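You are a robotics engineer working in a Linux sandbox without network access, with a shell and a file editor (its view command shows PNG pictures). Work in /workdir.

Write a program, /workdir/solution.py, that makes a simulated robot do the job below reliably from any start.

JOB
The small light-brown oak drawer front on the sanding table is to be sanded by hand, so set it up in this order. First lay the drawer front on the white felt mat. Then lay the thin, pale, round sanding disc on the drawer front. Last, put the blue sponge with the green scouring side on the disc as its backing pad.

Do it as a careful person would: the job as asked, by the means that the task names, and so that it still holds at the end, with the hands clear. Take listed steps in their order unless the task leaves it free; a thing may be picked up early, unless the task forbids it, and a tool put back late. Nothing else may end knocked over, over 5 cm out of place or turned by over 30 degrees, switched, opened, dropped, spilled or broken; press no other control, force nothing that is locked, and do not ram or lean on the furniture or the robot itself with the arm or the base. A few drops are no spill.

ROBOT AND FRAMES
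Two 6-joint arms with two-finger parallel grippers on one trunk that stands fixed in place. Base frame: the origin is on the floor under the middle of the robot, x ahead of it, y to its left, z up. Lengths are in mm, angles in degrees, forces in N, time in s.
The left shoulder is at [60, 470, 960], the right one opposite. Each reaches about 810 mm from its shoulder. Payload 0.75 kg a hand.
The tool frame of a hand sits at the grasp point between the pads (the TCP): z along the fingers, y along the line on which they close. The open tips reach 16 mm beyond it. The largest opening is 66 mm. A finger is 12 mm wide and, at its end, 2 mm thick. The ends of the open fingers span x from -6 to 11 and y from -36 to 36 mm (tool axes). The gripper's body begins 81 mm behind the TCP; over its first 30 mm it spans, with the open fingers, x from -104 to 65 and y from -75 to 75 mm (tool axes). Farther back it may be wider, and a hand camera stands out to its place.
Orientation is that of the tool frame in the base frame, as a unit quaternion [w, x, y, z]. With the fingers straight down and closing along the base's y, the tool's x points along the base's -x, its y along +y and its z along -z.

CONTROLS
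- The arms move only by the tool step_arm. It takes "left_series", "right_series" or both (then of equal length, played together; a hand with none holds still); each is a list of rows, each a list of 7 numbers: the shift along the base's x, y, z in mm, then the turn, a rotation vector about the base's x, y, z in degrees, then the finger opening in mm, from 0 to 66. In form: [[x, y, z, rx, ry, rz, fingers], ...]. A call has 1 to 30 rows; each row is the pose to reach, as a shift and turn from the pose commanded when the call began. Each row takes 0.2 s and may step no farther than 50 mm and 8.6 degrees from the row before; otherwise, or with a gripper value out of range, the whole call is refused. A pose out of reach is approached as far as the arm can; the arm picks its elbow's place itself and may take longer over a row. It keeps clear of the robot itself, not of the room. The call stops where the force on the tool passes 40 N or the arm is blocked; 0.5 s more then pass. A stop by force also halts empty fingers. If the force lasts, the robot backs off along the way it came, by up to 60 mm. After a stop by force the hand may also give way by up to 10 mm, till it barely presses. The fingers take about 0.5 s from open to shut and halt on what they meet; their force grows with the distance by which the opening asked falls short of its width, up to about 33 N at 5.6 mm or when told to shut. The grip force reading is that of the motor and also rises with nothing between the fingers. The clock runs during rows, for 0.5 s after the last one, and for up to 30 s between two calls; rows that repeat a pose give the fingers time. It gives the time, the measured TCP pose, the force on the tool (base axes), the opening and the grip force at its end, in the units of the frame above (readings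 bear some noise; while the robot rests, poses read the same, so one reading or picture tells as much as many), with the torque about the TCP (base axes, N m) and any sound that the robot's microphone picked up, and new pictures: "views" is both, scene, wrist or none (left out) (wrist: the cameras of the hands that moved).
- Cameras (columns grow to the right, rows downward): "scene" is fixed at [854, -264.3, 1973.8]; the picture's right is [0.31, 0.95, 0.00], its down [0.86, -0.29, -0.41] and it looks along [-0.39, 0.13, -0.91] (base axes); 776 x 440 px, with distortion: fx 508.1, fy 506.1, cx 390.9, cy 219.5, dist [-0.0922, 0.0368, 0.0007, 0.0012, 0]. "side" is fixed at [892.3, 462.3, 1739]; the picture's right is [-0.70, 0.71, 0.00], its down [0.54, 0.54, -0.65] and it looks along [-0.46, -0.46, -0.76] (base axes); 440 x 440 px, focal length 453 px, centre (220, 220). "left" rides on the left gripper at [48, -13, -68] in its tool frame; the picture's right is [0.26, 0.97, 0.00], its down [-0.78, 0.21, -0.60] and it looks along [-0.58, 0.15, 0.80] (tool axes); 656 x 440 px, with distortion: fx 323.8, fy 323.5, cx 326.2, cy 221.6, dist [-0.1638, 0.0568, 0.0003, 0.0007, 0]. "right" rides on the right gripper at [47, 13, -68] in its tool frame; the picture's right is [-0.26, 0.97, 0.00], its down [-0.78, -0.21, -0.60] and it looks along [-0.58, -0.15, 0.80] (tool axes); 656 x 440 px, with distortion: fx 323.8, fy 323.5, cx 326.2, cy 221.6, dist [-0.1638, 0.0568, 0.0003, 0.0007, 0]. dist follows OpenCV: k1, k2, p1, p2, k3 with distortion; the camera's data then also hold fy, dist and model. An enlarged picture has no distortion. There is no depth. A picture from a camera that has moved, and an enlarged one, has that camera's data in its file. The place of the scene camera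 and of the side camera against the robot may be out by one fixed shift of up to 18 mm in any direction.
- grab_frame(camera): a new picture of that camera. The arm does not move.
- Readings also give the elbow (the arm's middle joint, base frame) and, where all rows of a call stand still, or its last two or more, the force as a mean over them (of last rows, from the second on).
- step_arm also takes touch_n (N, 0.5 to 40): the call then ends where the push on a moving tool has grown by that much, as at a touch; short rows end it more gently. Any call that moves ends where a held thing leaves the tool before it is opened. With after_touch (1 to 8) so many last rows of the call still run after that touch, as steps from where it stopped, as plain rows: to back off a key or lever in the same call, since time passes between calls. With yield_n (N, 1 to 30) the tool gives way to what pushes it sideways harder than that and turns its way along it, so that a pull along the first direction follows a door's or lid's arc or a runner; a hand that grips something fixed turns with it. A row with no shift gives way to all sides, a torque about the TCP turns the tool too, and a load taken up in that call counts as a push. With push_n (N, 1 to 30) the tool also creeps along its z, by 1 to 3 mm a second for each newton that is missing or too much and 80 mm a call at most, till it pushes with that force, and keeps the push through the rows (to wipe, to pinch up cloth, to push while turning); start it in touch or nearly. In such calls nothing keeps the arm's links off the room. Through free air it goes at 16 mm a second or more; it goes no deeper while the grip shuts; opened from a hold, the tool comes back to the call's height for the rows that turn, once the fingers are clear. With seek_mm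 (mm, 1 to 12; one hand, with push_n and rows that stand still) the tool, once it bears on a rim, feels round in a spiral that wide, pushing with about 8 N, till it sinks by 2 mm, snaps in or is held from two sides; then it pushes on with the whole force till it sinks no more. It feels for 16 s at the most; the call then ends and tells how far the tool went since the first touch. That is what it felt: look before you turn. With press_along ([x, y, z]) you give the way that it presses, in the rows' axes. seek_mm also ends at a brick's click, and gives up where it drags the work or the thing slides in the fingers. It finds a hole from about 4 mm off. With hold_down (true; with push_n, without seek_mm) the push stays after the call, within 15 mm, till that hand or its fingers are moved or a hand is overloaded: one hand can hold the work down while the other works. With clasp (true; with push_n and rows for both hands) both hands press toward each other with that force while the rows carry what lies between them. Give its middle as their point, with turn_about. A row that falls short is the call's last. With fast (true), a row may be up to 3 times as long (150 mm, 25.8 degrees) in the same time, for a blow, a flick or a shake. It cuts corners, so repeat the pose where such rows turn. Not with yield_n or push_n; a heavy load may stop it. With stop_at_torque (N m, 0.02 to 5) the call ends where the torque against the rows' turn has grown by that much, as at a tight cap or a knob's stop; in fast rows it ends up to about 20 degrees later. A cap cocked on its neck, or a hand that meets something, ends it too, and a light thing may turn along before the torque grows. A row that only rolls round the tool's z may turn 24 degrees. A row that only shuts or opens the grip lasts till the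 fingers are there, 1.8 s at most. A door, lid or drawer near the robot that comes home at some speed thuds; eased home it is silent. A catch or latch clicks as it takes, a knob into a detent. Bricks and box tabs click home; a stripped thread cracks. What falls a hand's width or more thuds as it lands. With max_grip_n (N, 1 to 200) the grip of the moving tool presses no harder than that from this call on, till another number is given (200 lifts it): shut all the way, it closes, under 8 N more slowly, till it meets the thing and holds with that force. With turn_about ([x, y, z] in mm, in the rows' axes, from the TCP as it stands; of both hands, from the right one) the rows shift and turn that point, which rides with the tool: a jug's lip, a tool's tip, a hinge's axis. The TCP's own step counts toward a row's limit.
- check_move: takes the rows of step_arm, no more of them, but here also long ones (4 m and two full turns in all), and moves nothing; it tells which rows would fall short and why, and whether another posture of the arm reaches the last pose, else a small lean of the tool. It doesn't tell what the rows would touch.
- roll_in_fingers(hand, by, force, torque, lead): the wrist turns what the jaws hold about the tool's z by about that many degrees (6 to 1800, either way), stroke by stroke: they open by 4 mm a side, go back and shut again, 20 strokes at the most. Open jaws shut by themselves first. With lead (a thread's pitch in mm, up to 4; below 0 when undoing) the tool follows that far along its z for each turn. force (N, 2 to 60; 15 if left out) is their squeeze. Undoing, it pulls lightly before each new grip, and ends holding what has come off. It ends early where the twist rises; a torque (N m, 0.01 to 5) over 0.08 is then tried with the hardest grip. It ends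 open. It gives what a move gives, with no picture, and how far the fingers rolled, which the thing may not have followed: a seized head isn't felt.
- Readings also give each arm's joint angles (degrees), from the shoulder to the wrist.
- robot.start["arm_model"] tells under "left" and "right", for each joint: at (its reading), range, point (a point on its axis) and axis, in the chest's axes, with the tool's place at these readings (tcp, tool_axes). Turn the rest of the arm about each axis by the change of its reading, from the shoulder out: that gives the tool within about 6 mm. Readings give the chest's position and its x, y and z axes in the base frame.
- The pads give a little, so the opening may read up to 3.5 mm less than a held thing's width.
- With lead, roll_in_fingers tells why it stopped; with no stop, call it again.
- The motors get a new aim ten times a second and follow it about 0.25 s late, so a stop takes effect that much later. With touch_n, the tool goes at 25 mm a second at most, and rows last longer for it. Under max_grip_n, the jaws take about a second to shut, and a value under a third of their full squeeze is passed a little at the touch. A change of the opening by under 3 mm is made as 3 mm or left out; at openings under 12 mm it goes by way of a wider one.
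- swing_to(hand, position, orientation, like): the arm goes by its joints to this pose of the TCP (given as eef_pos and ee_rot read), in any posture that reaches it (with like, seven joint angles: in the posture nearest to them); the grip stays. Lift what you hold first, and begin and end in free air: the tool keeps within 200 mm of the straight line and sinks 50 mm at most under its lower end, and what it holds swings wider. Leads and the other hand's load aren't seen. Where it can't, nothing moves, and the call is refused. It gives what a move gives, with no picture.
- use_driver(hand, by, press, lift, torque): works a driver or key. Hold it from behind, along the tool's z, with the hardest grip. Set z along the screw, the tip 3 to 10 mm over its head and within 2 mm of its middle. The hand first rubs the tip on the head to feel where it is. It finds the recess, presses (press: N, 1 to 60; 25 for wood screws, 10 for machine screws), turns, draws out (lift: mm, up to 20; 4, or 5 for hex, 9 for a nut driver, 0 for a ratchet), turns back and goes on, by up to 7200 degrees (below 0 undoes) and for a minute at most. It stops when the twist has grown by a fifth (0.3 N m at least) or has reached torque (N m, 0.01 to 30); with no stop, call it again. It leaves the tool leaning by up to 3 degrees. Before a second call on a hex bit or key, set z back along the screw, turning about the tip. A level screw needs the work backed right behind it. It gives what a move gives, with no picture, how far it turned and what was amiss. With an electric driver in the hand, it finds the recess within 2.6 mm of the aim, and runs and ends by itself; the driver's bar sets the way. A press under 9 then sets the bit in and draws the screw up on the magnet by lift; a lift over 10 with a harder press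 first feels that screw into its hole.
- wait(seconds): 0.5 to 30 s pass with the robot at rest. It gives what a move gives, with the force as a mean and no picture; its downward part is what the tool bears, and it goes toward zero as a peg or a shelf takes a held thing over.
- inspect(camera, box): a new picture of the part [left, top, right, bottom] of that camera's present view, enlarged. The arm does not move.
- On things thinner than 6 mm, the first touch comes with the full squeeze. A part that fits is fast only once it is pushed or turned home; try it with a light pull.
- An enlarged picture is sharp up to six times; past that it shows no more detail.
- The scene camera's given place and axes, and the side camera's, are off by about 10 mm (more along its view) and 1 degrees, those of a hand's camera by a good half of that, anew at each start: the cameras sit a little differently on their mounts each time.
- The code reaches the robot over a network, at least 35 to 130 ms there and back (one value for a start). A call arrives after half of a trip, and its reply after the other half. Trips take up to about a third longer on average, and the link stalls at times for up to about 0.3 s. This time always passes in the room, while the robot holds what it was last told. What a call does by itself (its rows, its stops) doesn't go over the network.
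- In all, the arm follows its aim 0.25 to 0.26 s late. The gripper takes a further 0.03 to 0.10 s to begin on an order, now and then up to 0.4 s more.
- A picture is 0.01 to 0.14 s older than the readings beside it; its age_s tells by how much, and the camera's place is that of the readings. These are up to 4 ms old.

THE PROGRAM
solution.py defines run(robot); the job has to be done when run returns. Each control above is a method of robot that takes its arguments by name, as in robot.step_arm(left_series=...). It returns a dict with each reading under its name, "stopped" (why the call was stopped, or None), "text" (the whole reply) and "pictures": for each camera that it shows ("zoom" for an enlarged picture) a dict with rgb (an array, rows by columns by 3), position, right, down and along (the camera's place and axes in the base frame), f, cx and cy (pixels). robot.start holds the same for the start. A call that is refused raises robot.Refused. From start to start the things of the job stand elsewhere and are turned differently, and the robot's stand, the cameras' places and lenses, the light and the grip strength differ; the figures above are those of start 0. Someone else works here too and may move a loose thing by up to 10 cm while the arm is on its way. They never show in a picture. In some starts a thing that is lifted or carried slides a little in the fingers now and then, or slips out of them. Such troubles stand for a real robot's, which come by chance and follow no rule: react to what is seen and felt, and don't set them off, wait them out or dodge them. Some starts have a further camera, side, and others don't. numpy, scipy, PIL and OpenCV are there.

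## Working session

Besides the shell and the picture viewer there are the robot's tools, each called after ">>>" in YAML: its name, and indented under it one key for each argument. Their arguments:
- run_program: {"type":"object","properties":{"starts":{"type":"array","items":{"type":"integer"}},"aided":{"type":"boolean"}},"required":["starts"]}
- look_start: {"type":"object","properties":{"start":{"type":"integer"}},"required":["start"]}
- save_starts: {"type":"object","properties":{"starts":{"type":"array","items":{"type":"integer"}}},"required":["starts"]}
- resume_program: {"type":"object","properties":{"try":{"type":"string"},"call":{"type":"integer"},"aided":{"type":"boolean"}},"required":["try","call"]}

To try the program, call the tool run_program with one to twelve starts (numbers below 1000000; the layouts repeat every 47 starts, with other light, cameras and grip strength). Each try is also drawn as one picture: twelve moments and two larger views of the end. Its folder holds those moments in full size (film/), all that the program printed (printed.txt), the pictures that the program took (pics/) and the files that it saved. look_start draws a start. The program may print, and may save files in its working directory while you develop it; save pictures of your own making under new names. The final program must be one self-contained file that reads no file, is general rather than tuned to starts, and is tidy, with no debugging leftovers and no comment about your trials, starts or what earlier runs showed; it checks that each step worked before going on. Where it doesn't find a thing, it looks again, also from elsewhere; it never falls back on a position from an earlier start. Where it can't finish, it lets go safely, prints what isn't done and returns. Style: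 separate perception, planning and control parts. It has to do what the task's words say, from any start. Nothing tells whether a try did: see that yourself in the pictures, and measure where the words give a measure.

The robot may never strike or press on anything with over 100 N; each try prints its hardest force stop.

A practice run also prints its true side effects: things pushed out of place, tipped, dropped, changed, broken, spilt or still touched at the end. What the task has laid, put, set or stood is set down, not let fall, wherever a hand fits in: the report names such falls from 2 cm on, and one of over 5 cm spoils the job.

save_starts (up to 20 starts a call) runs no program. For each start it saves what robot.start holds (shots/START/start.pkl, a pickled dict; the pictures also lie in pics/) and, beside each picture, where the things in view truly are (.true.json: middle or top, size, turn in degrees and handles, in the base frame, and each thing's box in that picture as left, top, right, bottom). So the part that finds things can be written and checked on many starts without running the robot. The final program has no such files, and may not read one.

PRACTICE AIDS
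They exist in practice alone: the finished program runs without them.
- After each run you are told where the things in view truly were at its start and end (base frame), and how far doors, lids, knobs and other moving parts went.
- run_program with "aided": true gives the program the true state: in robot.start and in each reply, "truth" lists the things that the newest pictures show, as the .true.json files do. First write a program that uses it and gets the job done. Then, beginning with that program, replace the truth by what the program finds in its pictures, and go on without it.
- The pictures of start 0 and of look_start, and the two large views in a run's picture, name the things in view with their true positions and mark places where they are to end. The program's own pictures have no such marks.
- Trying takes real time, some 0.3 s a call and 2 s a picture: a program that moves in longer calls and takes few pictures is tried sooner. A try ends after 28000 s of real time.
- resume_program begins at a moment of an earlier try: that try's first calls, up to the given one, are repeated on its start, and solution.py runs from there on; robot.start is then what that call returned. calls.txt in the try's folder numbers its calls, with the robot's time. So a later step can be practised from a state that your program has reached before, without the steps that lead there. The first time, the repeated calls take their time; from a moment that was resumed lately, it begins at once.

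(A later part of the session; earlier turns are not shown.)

View /workdir/dev/m1.png

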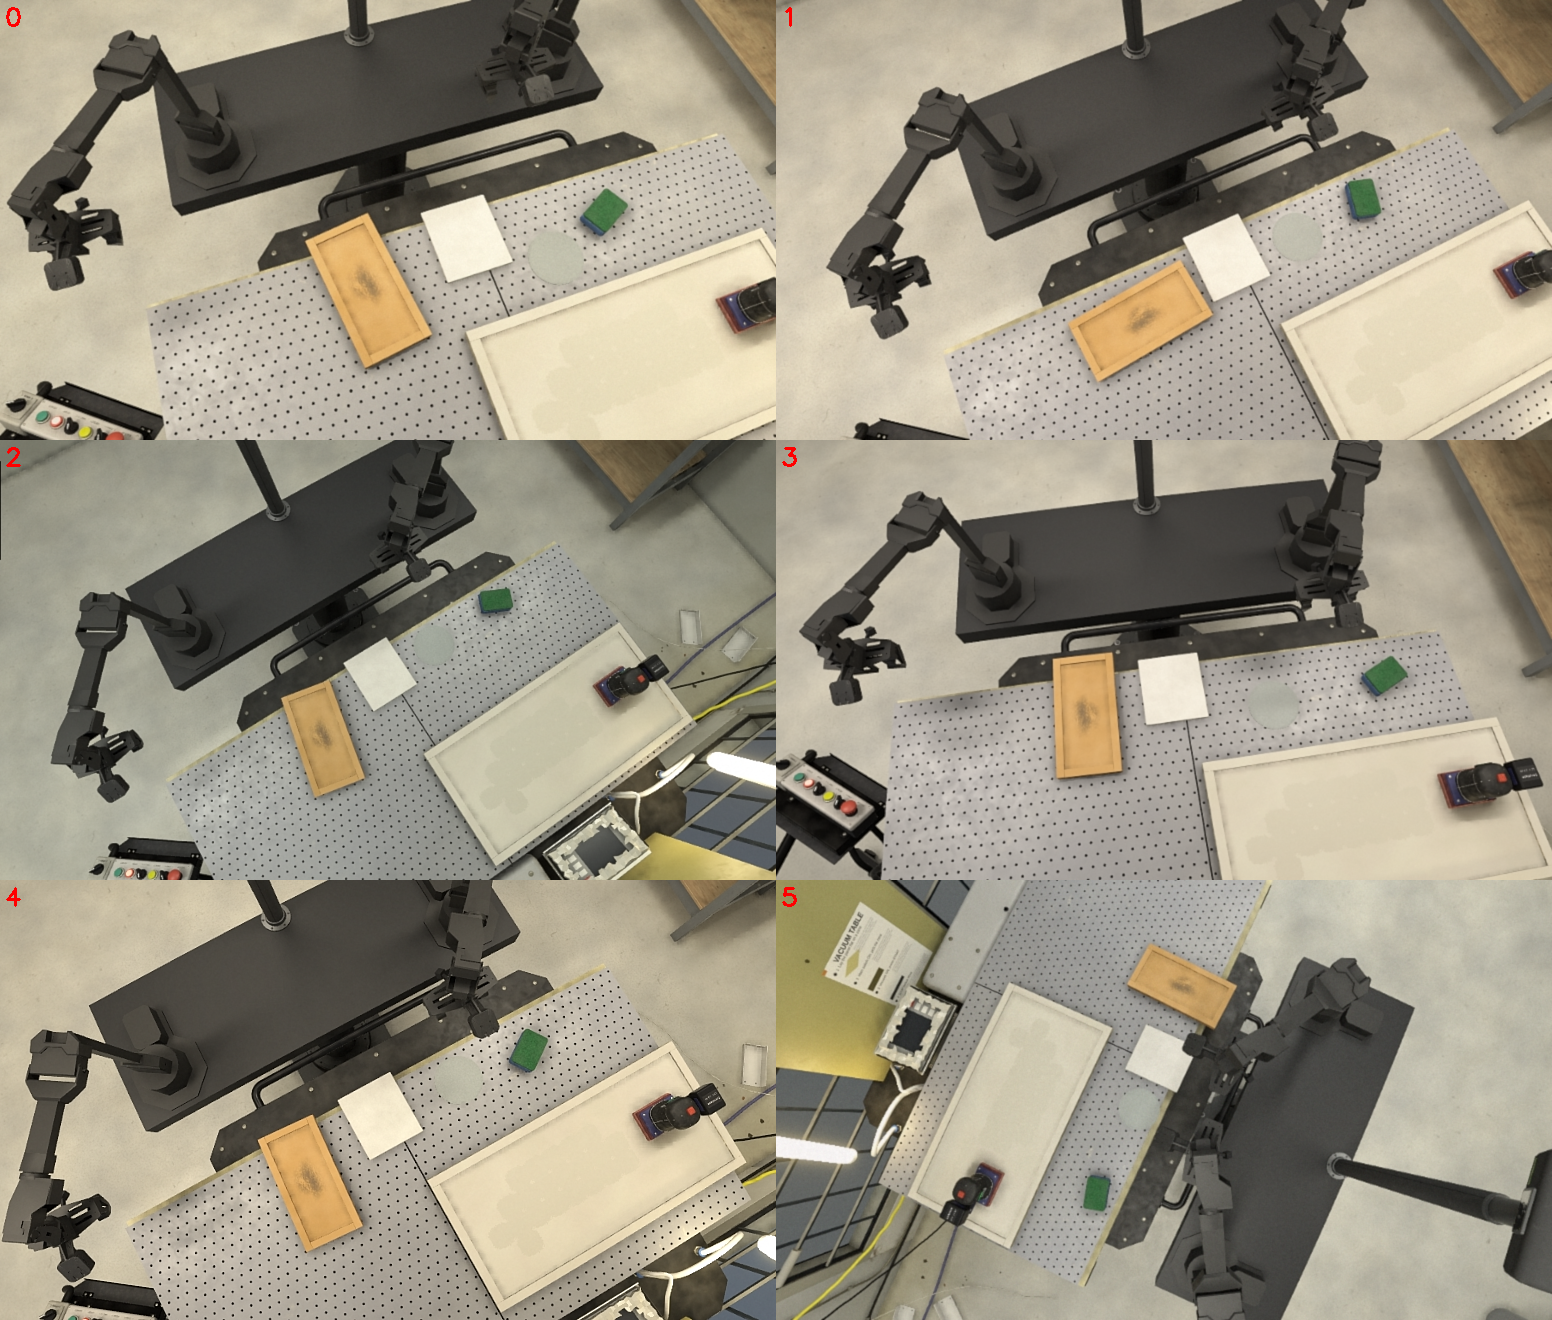

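View /workdir/dev/m2.png

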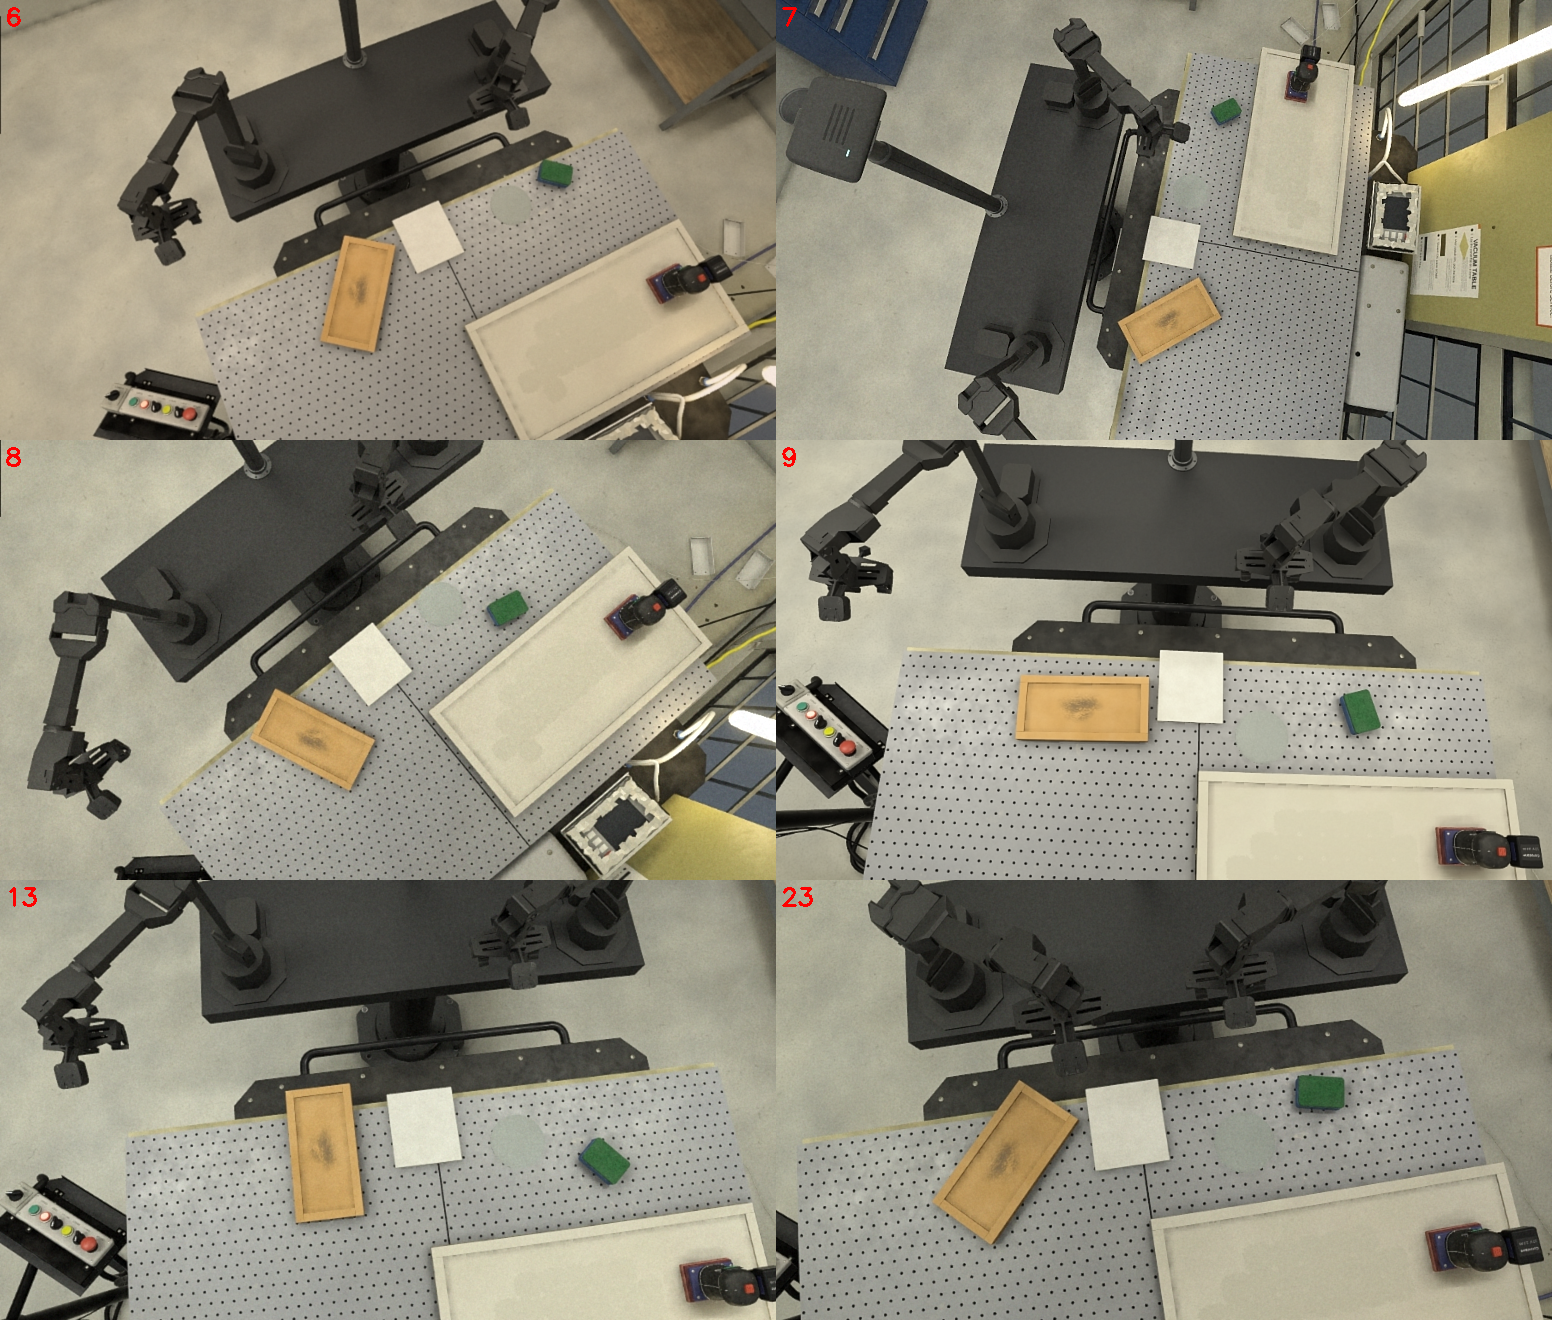

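View /workdir/dev/m3.png

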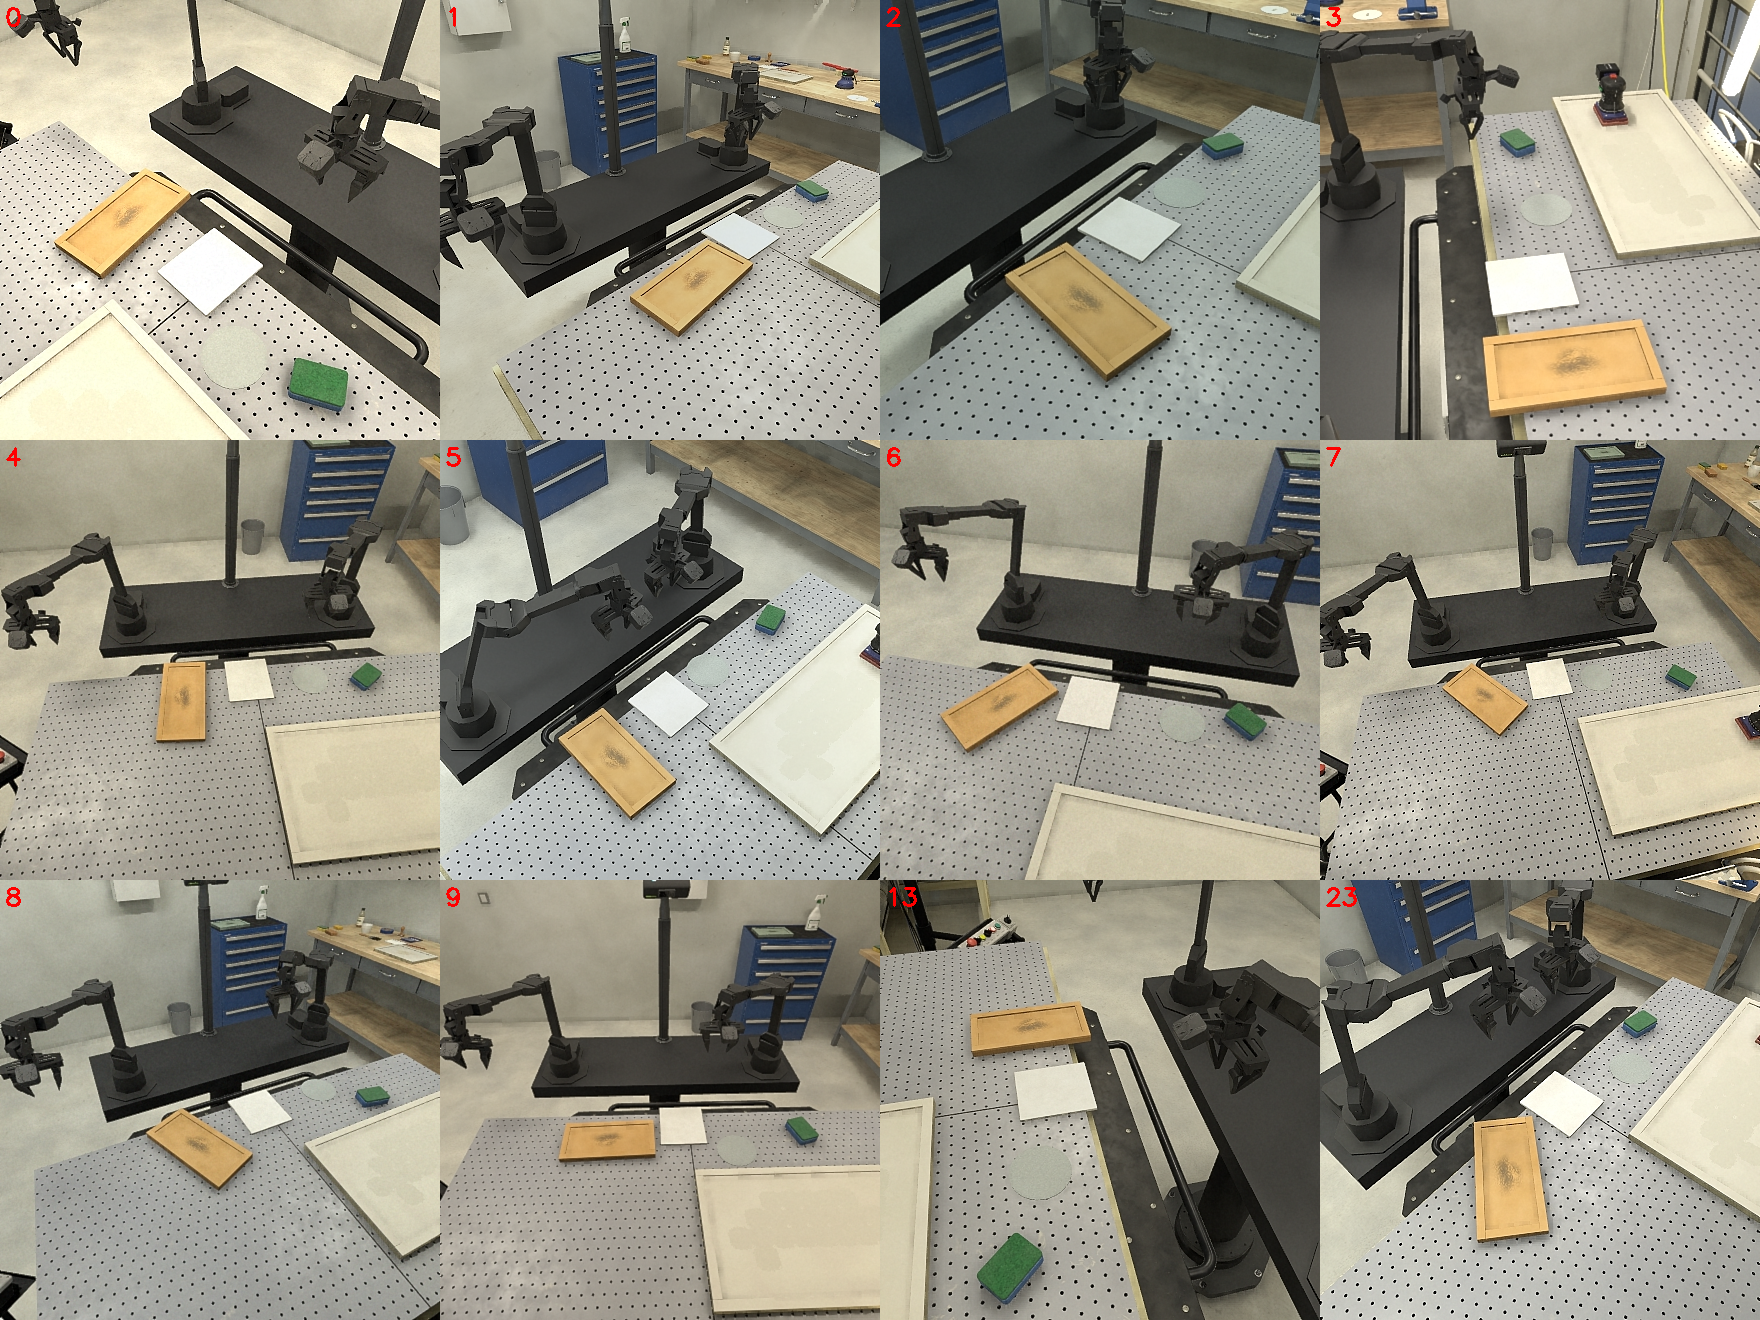

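```bash
cd /workdir; cat > solution.py <<'E'
import numpy as np, os, sys, pickle
def proj(p,X):
    d=np.array(X,float)-p['position']
    z=d@p['along']
    return np.array([p['cx']+p['f']*(d@p['right'])/z, p['cy']+p['f']*(d@p['down'])/z])
def run(robot):
    print(os.getcwd(), os.listdir('.'), os.path.exists('/workdir/dev'))
    th={t['name']:t for t in robot.start['truth']} if isinstance(robot.start['truth'],list) else robot.start['truth']
    print(robot.start['truth'])
    for cam in ('side','scene'):
        p=robot.start['pictures'][cam]
        for X,h in (([400,-231,930],45),([380,225,900],60),([537,225,921],40),([509,515,936],30)):
            u=proj(p,X)
            try:
                r=robot.inspect(camera=cam,box=[int(u[0]-h),int(u[1]-h),int(u[0]+h),int(u[1]+h)])
                z=r['pictures']['zoom']
                print(cam,{k:(v if k!='rgb' else v.shape) for k,v in z.items()}, r['text'], r.keys())
            except robot.Refused as e:
                print('refused',e)
E
```

```text
(no output)
```

>>> run_program:
  starts: [3]
  aided: true

```text
start 3: the program ran to its end; ended at 1 s after 8 calls; force stops 0; side effects: none; picture: runs/003_start3/film.png
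truly, at the start (base frame, mm): oak drawer front middle [497.0, -231.0, 930.0], turned 179.0 degrees; clean filter mat middle [460.0, -15.0, 924.0], turned -90.0 degrees; new P240 sanding disc middle [537.0, 225.0, 921.0], turned -136.0 degrees; sponge middle [509.0, 515.0, 936.0]; emergency stop middle [638.0, -841.0, 870.0], slid to 0.0 (shut 0.0, open 6.0); zone selector middle [620.0, -876.0, 859.0], turned to 0.0 degrees (shut 0.0, open 90.0); yellow reset button middle [600.0, -909.0, 853.0], slid to -0.0 (shut 0.0, open 4.0); vacuum selector middle [578.0, -937.0, 855.0], turned to 0.0 degrees (shut 0.0, open 60.0); red stop button middle [560.0, -968.0, 849.0], slid to -0.0 (shut 0.0, open 4.0)
truly, at the end (base frame, mm): oak drawer front middle [497.0, -231.0, 930.0], turned 179.0 degrees; clean filter mat middle [460.0, -15.0, 924.0], turned -90.0 degrees; new P240 sanding disc middle [537.0, 225.0, 921.0], turned -136.0 degrees; sponge middle [509.0, 515.0, 936.0]; emergency stop middle [638.0, -841.0, 870.0], slid to 0.0 (shut 0.0, open 6.0); zone selector middle [620.0, -876.0, 859.0], turned to 0.0 degrees (shut 0.0, open 90.0); yellow reset button middle [600.0, -909.0, 853.0], slid to -0.0 (shut 0.0, open 4.0); vacuum selector middle [578.0, -937.0, 855.0], turned to 0.0 degrees (shut 0.0, open 60.0); red stop button middle [560.0, -968.0, 849.0], slid to -0.0 (shut 0.0, open 4.0)
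truly, parts that move: emergency stop slides from 0 (shut) to 6 (open) mm: 0 at the start, 0 to 0 on the way, 0 at the end; zone selector turns from 0 (shut) to 90 (open) degrees: 0 at the start, 0 to 0 on the way, 0 at the end; yellow reset button slides from 0 (shut) to 4 (open) mm: -0 at the start, -0 to -0 on the way, -0 at the end; vacuum selector turns from 0 (shut) to 60 (open) degrees: 0 at the start, 0 to 0 on the way, 0 at the end; red stop button slides from 0 (shut) to 4 (open) mm: -0 at the start, -0 to -0 on the way, -0 at the end
as an f, cx and cy of its own', 'truth', 'pictures'])
side {'position': array([ 320.9, -813.9, 1762.1]), 'right': array([ 0.985 , -0.1723,  0.    ]), 'down': array([-0.1084, -0.62  , -0.7771]), 'along': array([ 0.1339,  0.7655, -0.6294]), 'f': 3044.7, 'cx': 148.5, 'cy': 253.0, 'age_s': 0.022, 'rgb': (440, 440, 3)} 5.50 times; it has an f, cx and cy of its own dict_keys(['stopped', 'text', '5.50 times; it has an f, cx and cy of its own', 'truth', 'pictures'])
side {'position': array([ 320.9, -813.9, 1762.1]), 'right': array([ 0.985 , -0.1723,  0.    ]), 'down': array([-0.1084, -0.62  , -0.7771]), 'along': array([ 0.1339,  0.7655, -0.6294]), 'f': 4059.7, 'cx': 337.3, 'cy': 748.0, 'age_s': 0.035, 'rgb': (440, 440, 3)} 7.33 times; it has an f, cx and cy of its own dict_keys(['stopped', 'text', '7.33 times; it has an f, cx and cy of its own', 'truth', 'pictures'])
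scene {'position': array([ 843.6,  -88.7, 2035.4]), 'right': array([0.1556, 0.9878, 0.    ]), 'down': array([ 0.9086, -0.1431, -0.3923]), 'along': array([-0.3875,  0.061 , -0.9198]), 'f': 2300.6, 'cx': 803.1, 'cy': 125.3, 'age_s': 0.016, 'rgb': (443, 776, 3)} 4.85 times; it has an f, cx and cy of its own dict_keys(['stopped', 'text', '4.85 times; it has an f, cx and cy of its own', 'truth', 'pictures'])
scene {'position': array([ 843.6,  -88.7, 2035.4]), 'right': array([0.1556, 0.9878, 0.    ]), 'down': array([ 0.9086, -0.1431, -0.3923]), 'along': array([-0.3875,  0.061 , -0.9198]), 'f': 1723.0, 'cx': 57.6, 'cy': 252.7, 'age_s': 0.02, 'rgb': (443, 776, 3)} 3.64 times; it has an f, cx and cy of its own dict_keys(['stopped', 'text', '3.64 times; it has an f, cx and cy of its own', 'truth', 'pictures'])
scene {'position': array([ 843.6,  -88.7, 2035.4]), 'right': array([0.1556, 0.9878, 0.    ]), 'down': array([ 0.9086, -0.1431, -0.3923]), 'along': array([-0.3875,  0.061 , -0.9198]), 'f': 2583.6, 'cx': -194.7, 'cy': -30.2, 'age_s': 0.02, 'rgb': (443, 776, 3)} 5.45 times; it has an f, cx and cy of its own dict_keys(['stopped', 'text', '5.45 times; it has an f, cx and cy of its own', 'truth', 'pictures'])
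scene {'position': array([ 843.6,  -88.7, 2035.4]), 'right': array([0.1556, 0.9878, 0.    ]), 'down': array([ 0.9086, -0.1431, -0.3923]), 'along': array([-0.3875,  0.061 , -0.9198]), 'f': 3402.7, 'cx': -1206.7, 'cy': 107.4, 'age_s': 0.033, 'rgb': (443, 776, 3)} 7.18 times; it has an f, cx and cy of its own dict_keys(['stopped', 'text', '7.18 times; it has an f, cx and cy of its own', 'truth', 'pictures'])
```

```bash
cd /workdir; ls runs/003_start3 runs/003_start3/pics; head -c 600 runs/003_start3/printed.txt; cat runs/003_start3/calls.txt; cat > dev/tile.py <<'E'
import sys,cv2,numpy as np
# tile.py out ncols scale files...
out=sys.argv[1]; n=int(sys.argv[2]); sc=float(sys.argv[3])
ims=[cv2.imread(f) for f in sys.argv[4:]]
ims=[cv2.resize(i,None,fx=sc,fy=sc,interpolation=cv2.INTER_AREA if sc<1 else cv2.INTER_CUBIC) for i in ims]
H=max(i.shape[0] for i in ims); W=max(i.shape[1] for i in ims)
o=np.zeros((H*((len(ims)+n-1)//n),W*n,3),np.uint8)
for k,(i,f) in enumerate(zip(ims,sys.argv[4:])):
    cv2.putText(i,f.split('/')[-1][:-4],(4,16),0,0.5,(0,0,255),1)
    o[k//n*H:k//n*H+i.shape[0],k%n*W:k%n*W+i.shape[1]]=i
cv2.imwrite(out,o)
E
python3 dev/tile.py dev/t.png 2 0.9 $(ls runs/003_start3/pics/*zoom*.png)
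```

```text
runs/003_start3:
calls.txt
film
film.png
pics
printed.txt
solution.py

runs/003_start3/pics:
000_left.json
000_left.png
000_right.json
000_right.png
000_scene.json
000_scene.png
000_side.json
000_side.png
001_zoom.json
001_zoom.png
002_zoom.json
002_zoom.png
003_zoom.json
003_zoom.png
004_zoom.json
004_zoom.png
005_zoom.json
005_zoom.png
006_zoom.json
006_zoom.png
007_zoom.json
007_zoom.png
008_zoom.json
008_zoom.png
/workdir/runs/003_start3 ['.link', 'solution.py', 'printed.txt', 'pics'] True
[{'name': 'oak drawer front', 'centre': [497.0, -231.0, 930.0], 'size': [300.0, 150.0, 21.0], 'yaw': 179.0, 'tilt': 0, 'foot_top_z': [920.0, 941.0]}, {'name': 'clean filter mat', 'centre': [460.0, -15.0, 924.0], 'size': [152.0, 8.0, 172.0], 'yaw': -90.0, 'tilt': 90, 'foot_top_z': [920.0, 928.0]}, {'name': 'new P240 sanding disc', 'centre': [537.0, 225.0, 921.0], 'size': [125.0, 125.0, 2.0], 'yaw': -136.0, 'tilt': 0, 'foot_top_z': [920.0, 922.0]}, {'name': 'sponge', 'centre': [509.0, 515.0, 936.0], 'corners': [[555.0,1 0.1 s inspect
2 0.2 s inspect
3 0.2 s inspect
4 0.3 s inspect
5 0.4 s inspect
6 0.5 s inspect
7 0.6 s inspect
8 0.7 s inspect
```

View /workdir/dev/t.png

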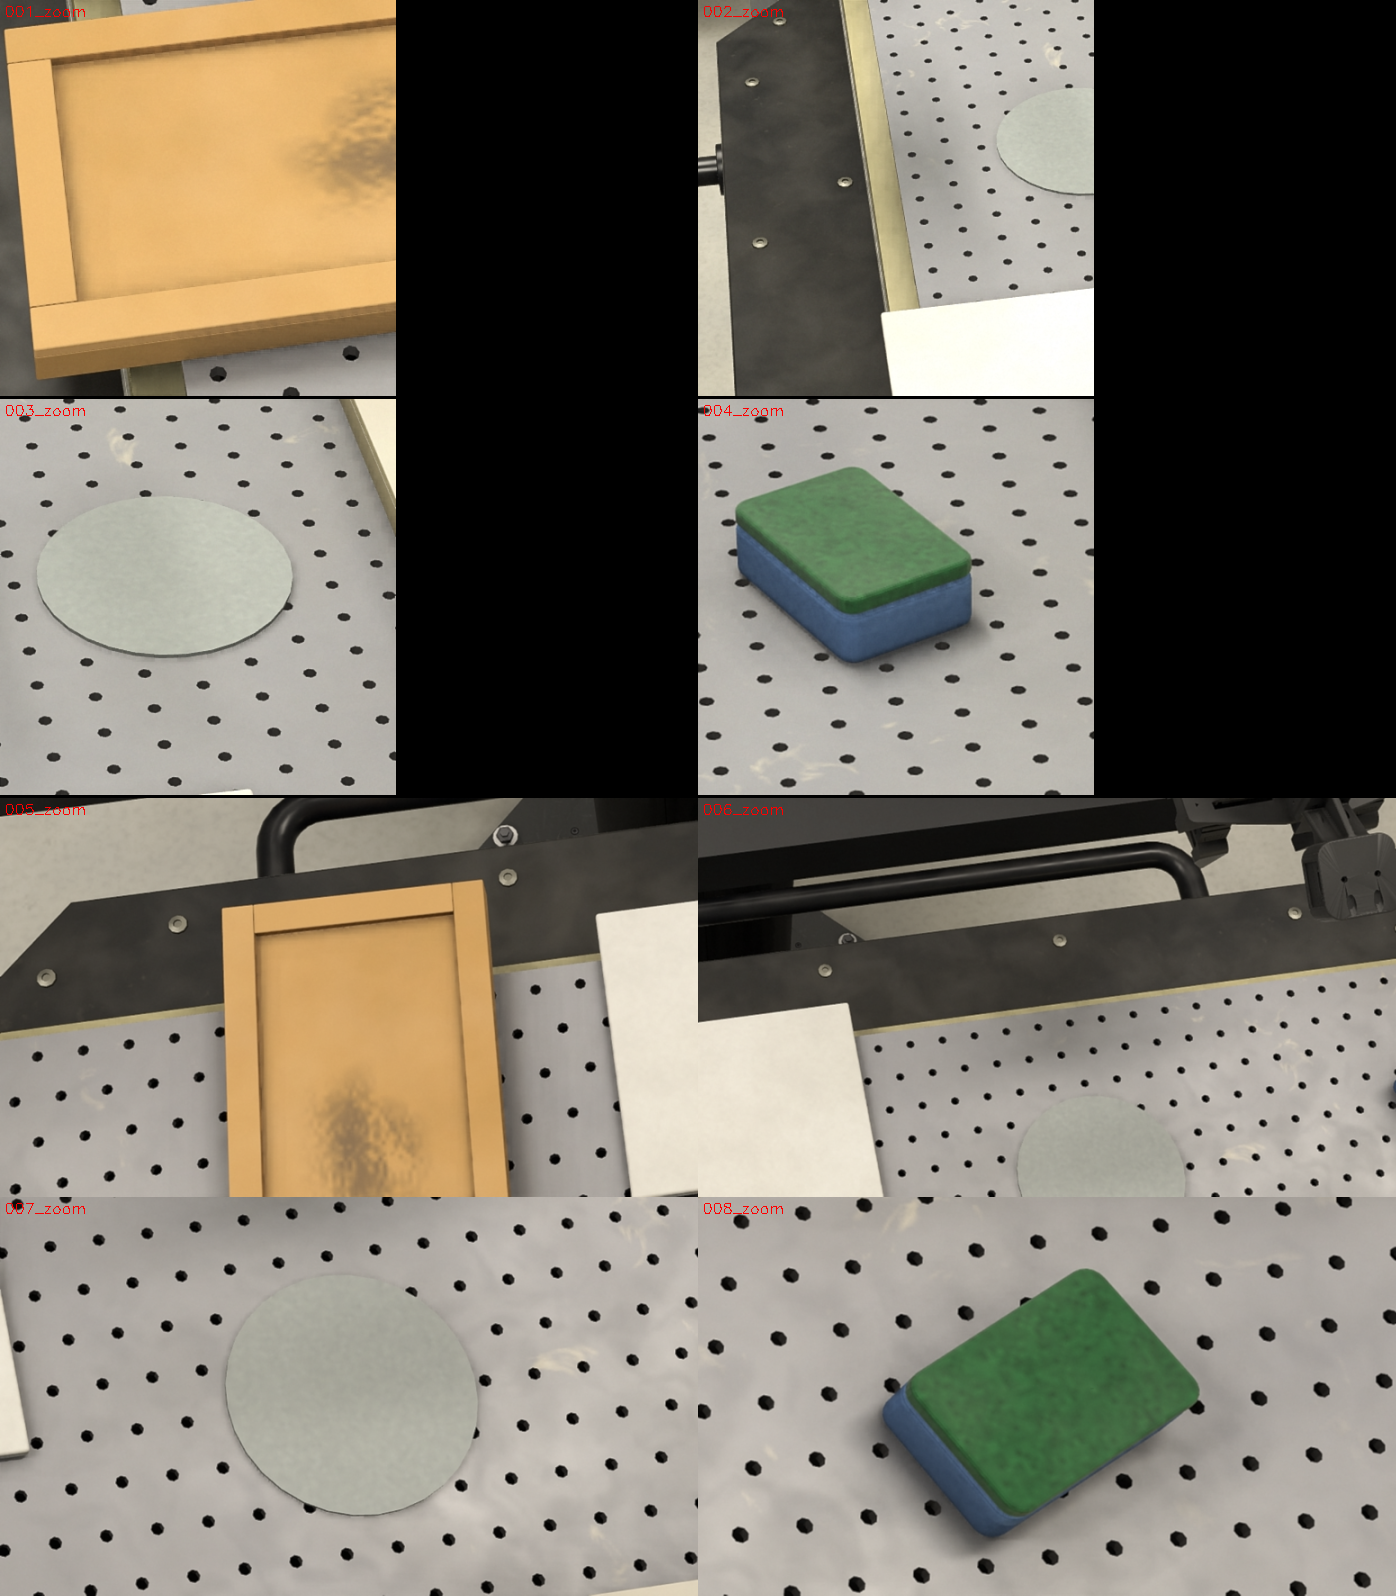

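```bash
cd /workdir; cat > dev/util.py <<'E'
import numpy as np, cv2, json, pickle
def load(path):
    p=json.load(open(path+'.json'))
    for k in ('position','right','down','along','dist'):
        if k in p: p[k]=np.array(p[k],float)
    p['rgb']=cv2.imread(path+'.png')[:,:,::-1].copy()
    return p
def start(s): return pickle.load(open(f'/workdir/shots/{s}/start.pkl','rb'))
def truth(s):
    import glob
    th={}
    for f in glob.glob(f'/workdir/shots/{s}/pics/*.true.json'):
        for t in json.load(open(f))['things']: th[t['name']]=t
    return th
def proj(p,X):
    d=np.asarray(X,float)-p['position']
    z=d@p['along']; x=d@p['right']/z; y=d@p['down']/z
    if 'dist' in p:
        k1,k2,p1,p2,k3=p['dist']; r2=x*x+y*y; g=1+k1*r2+k2*r2*r2+k3*r2**3
        x,y=x*g+2*p1*x*y+p2*(r2+2*x*x), y*g+p1*(r2+2*y*y)+2*p2*x*y
    return np.stack([p['cx']+p['f']*x,p['cy']+p.get('fy',p['f'])*y],-1)
def rect(p,x0,x1,y0,y1,z,s=1.0):
    xs=np.arange(x0,x1,s); ys=np.arange(y0,y1,s)
    X,Y=np.meshgrid(xs,ys,indexing='ij')
    u=proj(p,np.stack([X,Y,X*0+z],-1)).astype(np.float32)
    return cv2.remap(p['rgb'],u[...,0],u[...,1],cv2.INTER_CUBIC)
E
cat > dev/a.py <<'E'
from util import *
a=[]
for s in (3,9):
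    p=start(s)['pictures']['scene']
    im=rect(p,200,900,-900,800,920,1.0)
    for x in range(200,900,100): cv2.putText(im,str(x),(0,x-200+4),0,0.5,(255,0,0),1); cv2.line(im,(40,x-200),(60,x-200),(255,0,0))
    for y in range(-900,800,100): cv2.putText(im,str(y),(y+900,30),0,0.5,(255,0,0),1); cv2.line(im,(y+900,0),(y+900,20),(255,0,0))
    a.append(im)
cv2.imwrite('t.png',np.vstack(a)[:,:,::-1])
E
cd dev; python3 a.py
```

```text
(no output)
```

View /workdir/dev/t.png

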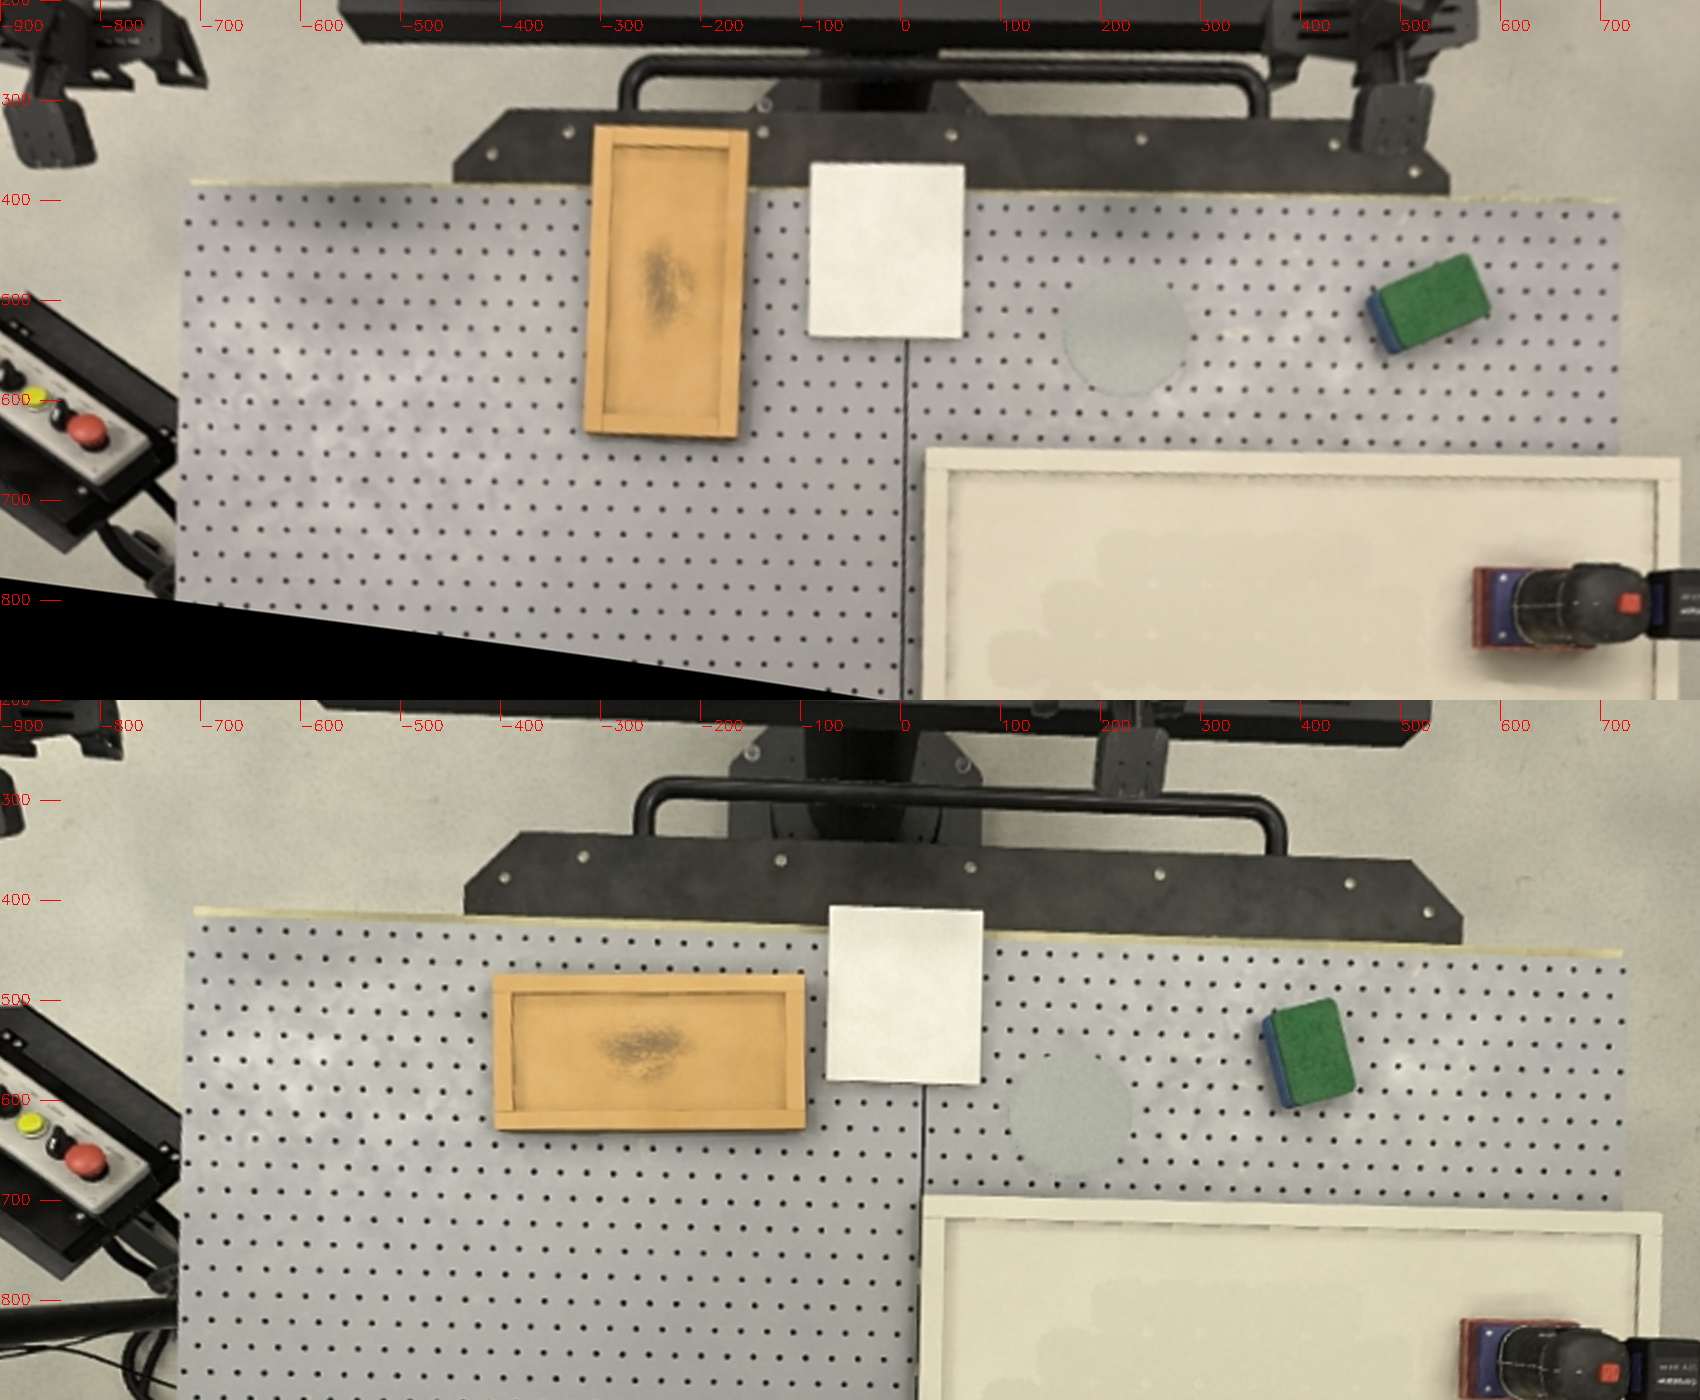

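```bash
cd /workdir; cat > dev/ctl.py <<'E'
import numpy as np, pickle
from scipy.spatial.transform import Rotation as Rot
np.set_printoptions(precision=1,suppress=True,linewidth=160)
DOWN=np.diag([-1.,1,-1])
def rot(axis,deg): 
    a=np.array({'x':[1,0,0],'y':[0,1,0],'z':[0,0,1]}[axis] if isinstance(axis,str) else axis,float)
    return Rot.from_rotvec(a/np.linalg.norm(a)*np.radians(deg)).as_matrix()
def q2R(q): return Rot.from_quat([q[1],q[2],q[3],q[0]]).as_matrix()
def R2q(R): q=Rot.from_matrix(R).as_quat(); return [float(q[3]),float(q[0]),float(q[1]),float(q[2])]
def rv(R): return np.degrees(Rot.from_matrix(R).as_rotvec())
def pose(heading,tilt,roll=0):
    "tool leaning forward (toward heading) by tilt, rolled about own z"
    return rot('z',heading)@rot('y',-tilt)@DOWN@rot('z',roll)
class Arm:
    def __init__(s,robot,side,log):
        s.r=robot; s.side=side; s.log=log; s.take(robot.start); s.grip=66 if s.open>60 else s.open
    def take(s,r):
        k=s.side
        if k+'_eef_pos' in r:
            s.p=np.array(r[k+'_eef_pos']); s.R=q2R(r[k+'_ee_rot']); s.F=np.array(r[k+'_ft_force']); s.T=np.array(r[k+'_ft_torque']); s.open=r[k+'_opening']; s.gf=r[k+'_grasp_force']; s.q=np.array(r[k+'_joint angles'])
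        s.last=r
        return r
    def rows(s,rows,**kw):
        r=s.take(s.r.step_arm(**{s.side+'_series':[[float(v) for v in x] for x in rows]},**kw))
        s.log.append((s.side,rows,kw,{k:v for k,v in r.items()}))
        return r
    def rel(s,d,w=(0,0,0),grip=None,step=40,astep=8,hold=0,**kw):
        d=np.array(d,float); w=np.array(w,float)
        if grip is not None: s.grip=grip
        n=int(max(1,np.ceil(np.linalg.norm(d)/step),np.ceil(np.linalg.norm(w)/astep)))
        k=int(np.ceil(n/(30-hold))); m=int(np.ceil(n/k))
        for i in range(k):
            rows=[[*(d*j/m/k),*(w*j/m/k),s.grip] for j in range(1,m+1)]
            rows+=[rows[-1]]*hold
            r=s.rows(rows,**kw)
            if r['stopped']: break
        return r
    def to(s,p,R=None,it=2,**kw):
        views=kw.pop('views','none')
        for i in range(it):
            r=s.rel(np.array(p)-s.p,(0,0,0) if R is None else rv(R@s.R.T),views=views if i==it-1 else 'none',**kw)
            if r['stopped']: print('STOP',r['stopped']); break
        return r
    def show(s,tag=''):
        print(tag,s.side,'t',s.last.get('t'),'p',s.p,'z',np.round(s.R[:,2],2).tolist(),'F',s.F,'T',s.T.tolist(),'open',s.open,'gf',s.gf,'q',s.q,'stop',s.last['stopped'])
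def things(r):
    o={}
    for t in r.get('truth',[]):
        for k,n in (('front','oak'),('mat','mat'),('disc','disc'),('sponge','sponge')):
            if n in t['name']: o[k]=t
    return o
E
cat > solution.py <<'E'
import sys; sys.path.insert(0,'/workdir/dev')
from ctl import *
def run(robot):
    log=[]
    L=Arm(robot,'left',log); R=Arm(robot,'right',log)
    for A,P in ((L,[([470,330,1080],0,0),([470,330,1000],0,0),([470,330,960],0,0),([560,200,1000],-25,20),([500,100,1020],-40,20)]),(R,[([470,-400,1080],0,0),([470,-400,1000],0,0),([550,-320,1000],0,10),([520,-120,1020],30,25)])):
        for p,h,t in P:
            Rt=pose(h,t)
            for i in range(3):
                r=A.to(p,Rt,it=1,views='wrist' if i==2 else 'none'); print(A.side,p,'err',A.p-p,rv(A.R@Rt.T),'F',A.F,r['t'])
    print(r['text'])
    L.to([470,330,1000],pose(0,0))
    for g in (40,20,0):
        L.rel([0,0,0],grip=g,hold=2,views='wrist'); L.show()
    for d in [(2,0,0)]*4+[(-2,0,0)]*4+[(0,2,0)]*4+[(0,-2,0)]*4+[(0,0,2)]*5+[(0,0,-2)]*5:
        p0=L.p; L.rel(d,views='none'); print(d,L.p-p0,L.F)
    pickle.dump(log,open('log.pkl','wb'))
E
```

```text
(no output)
```

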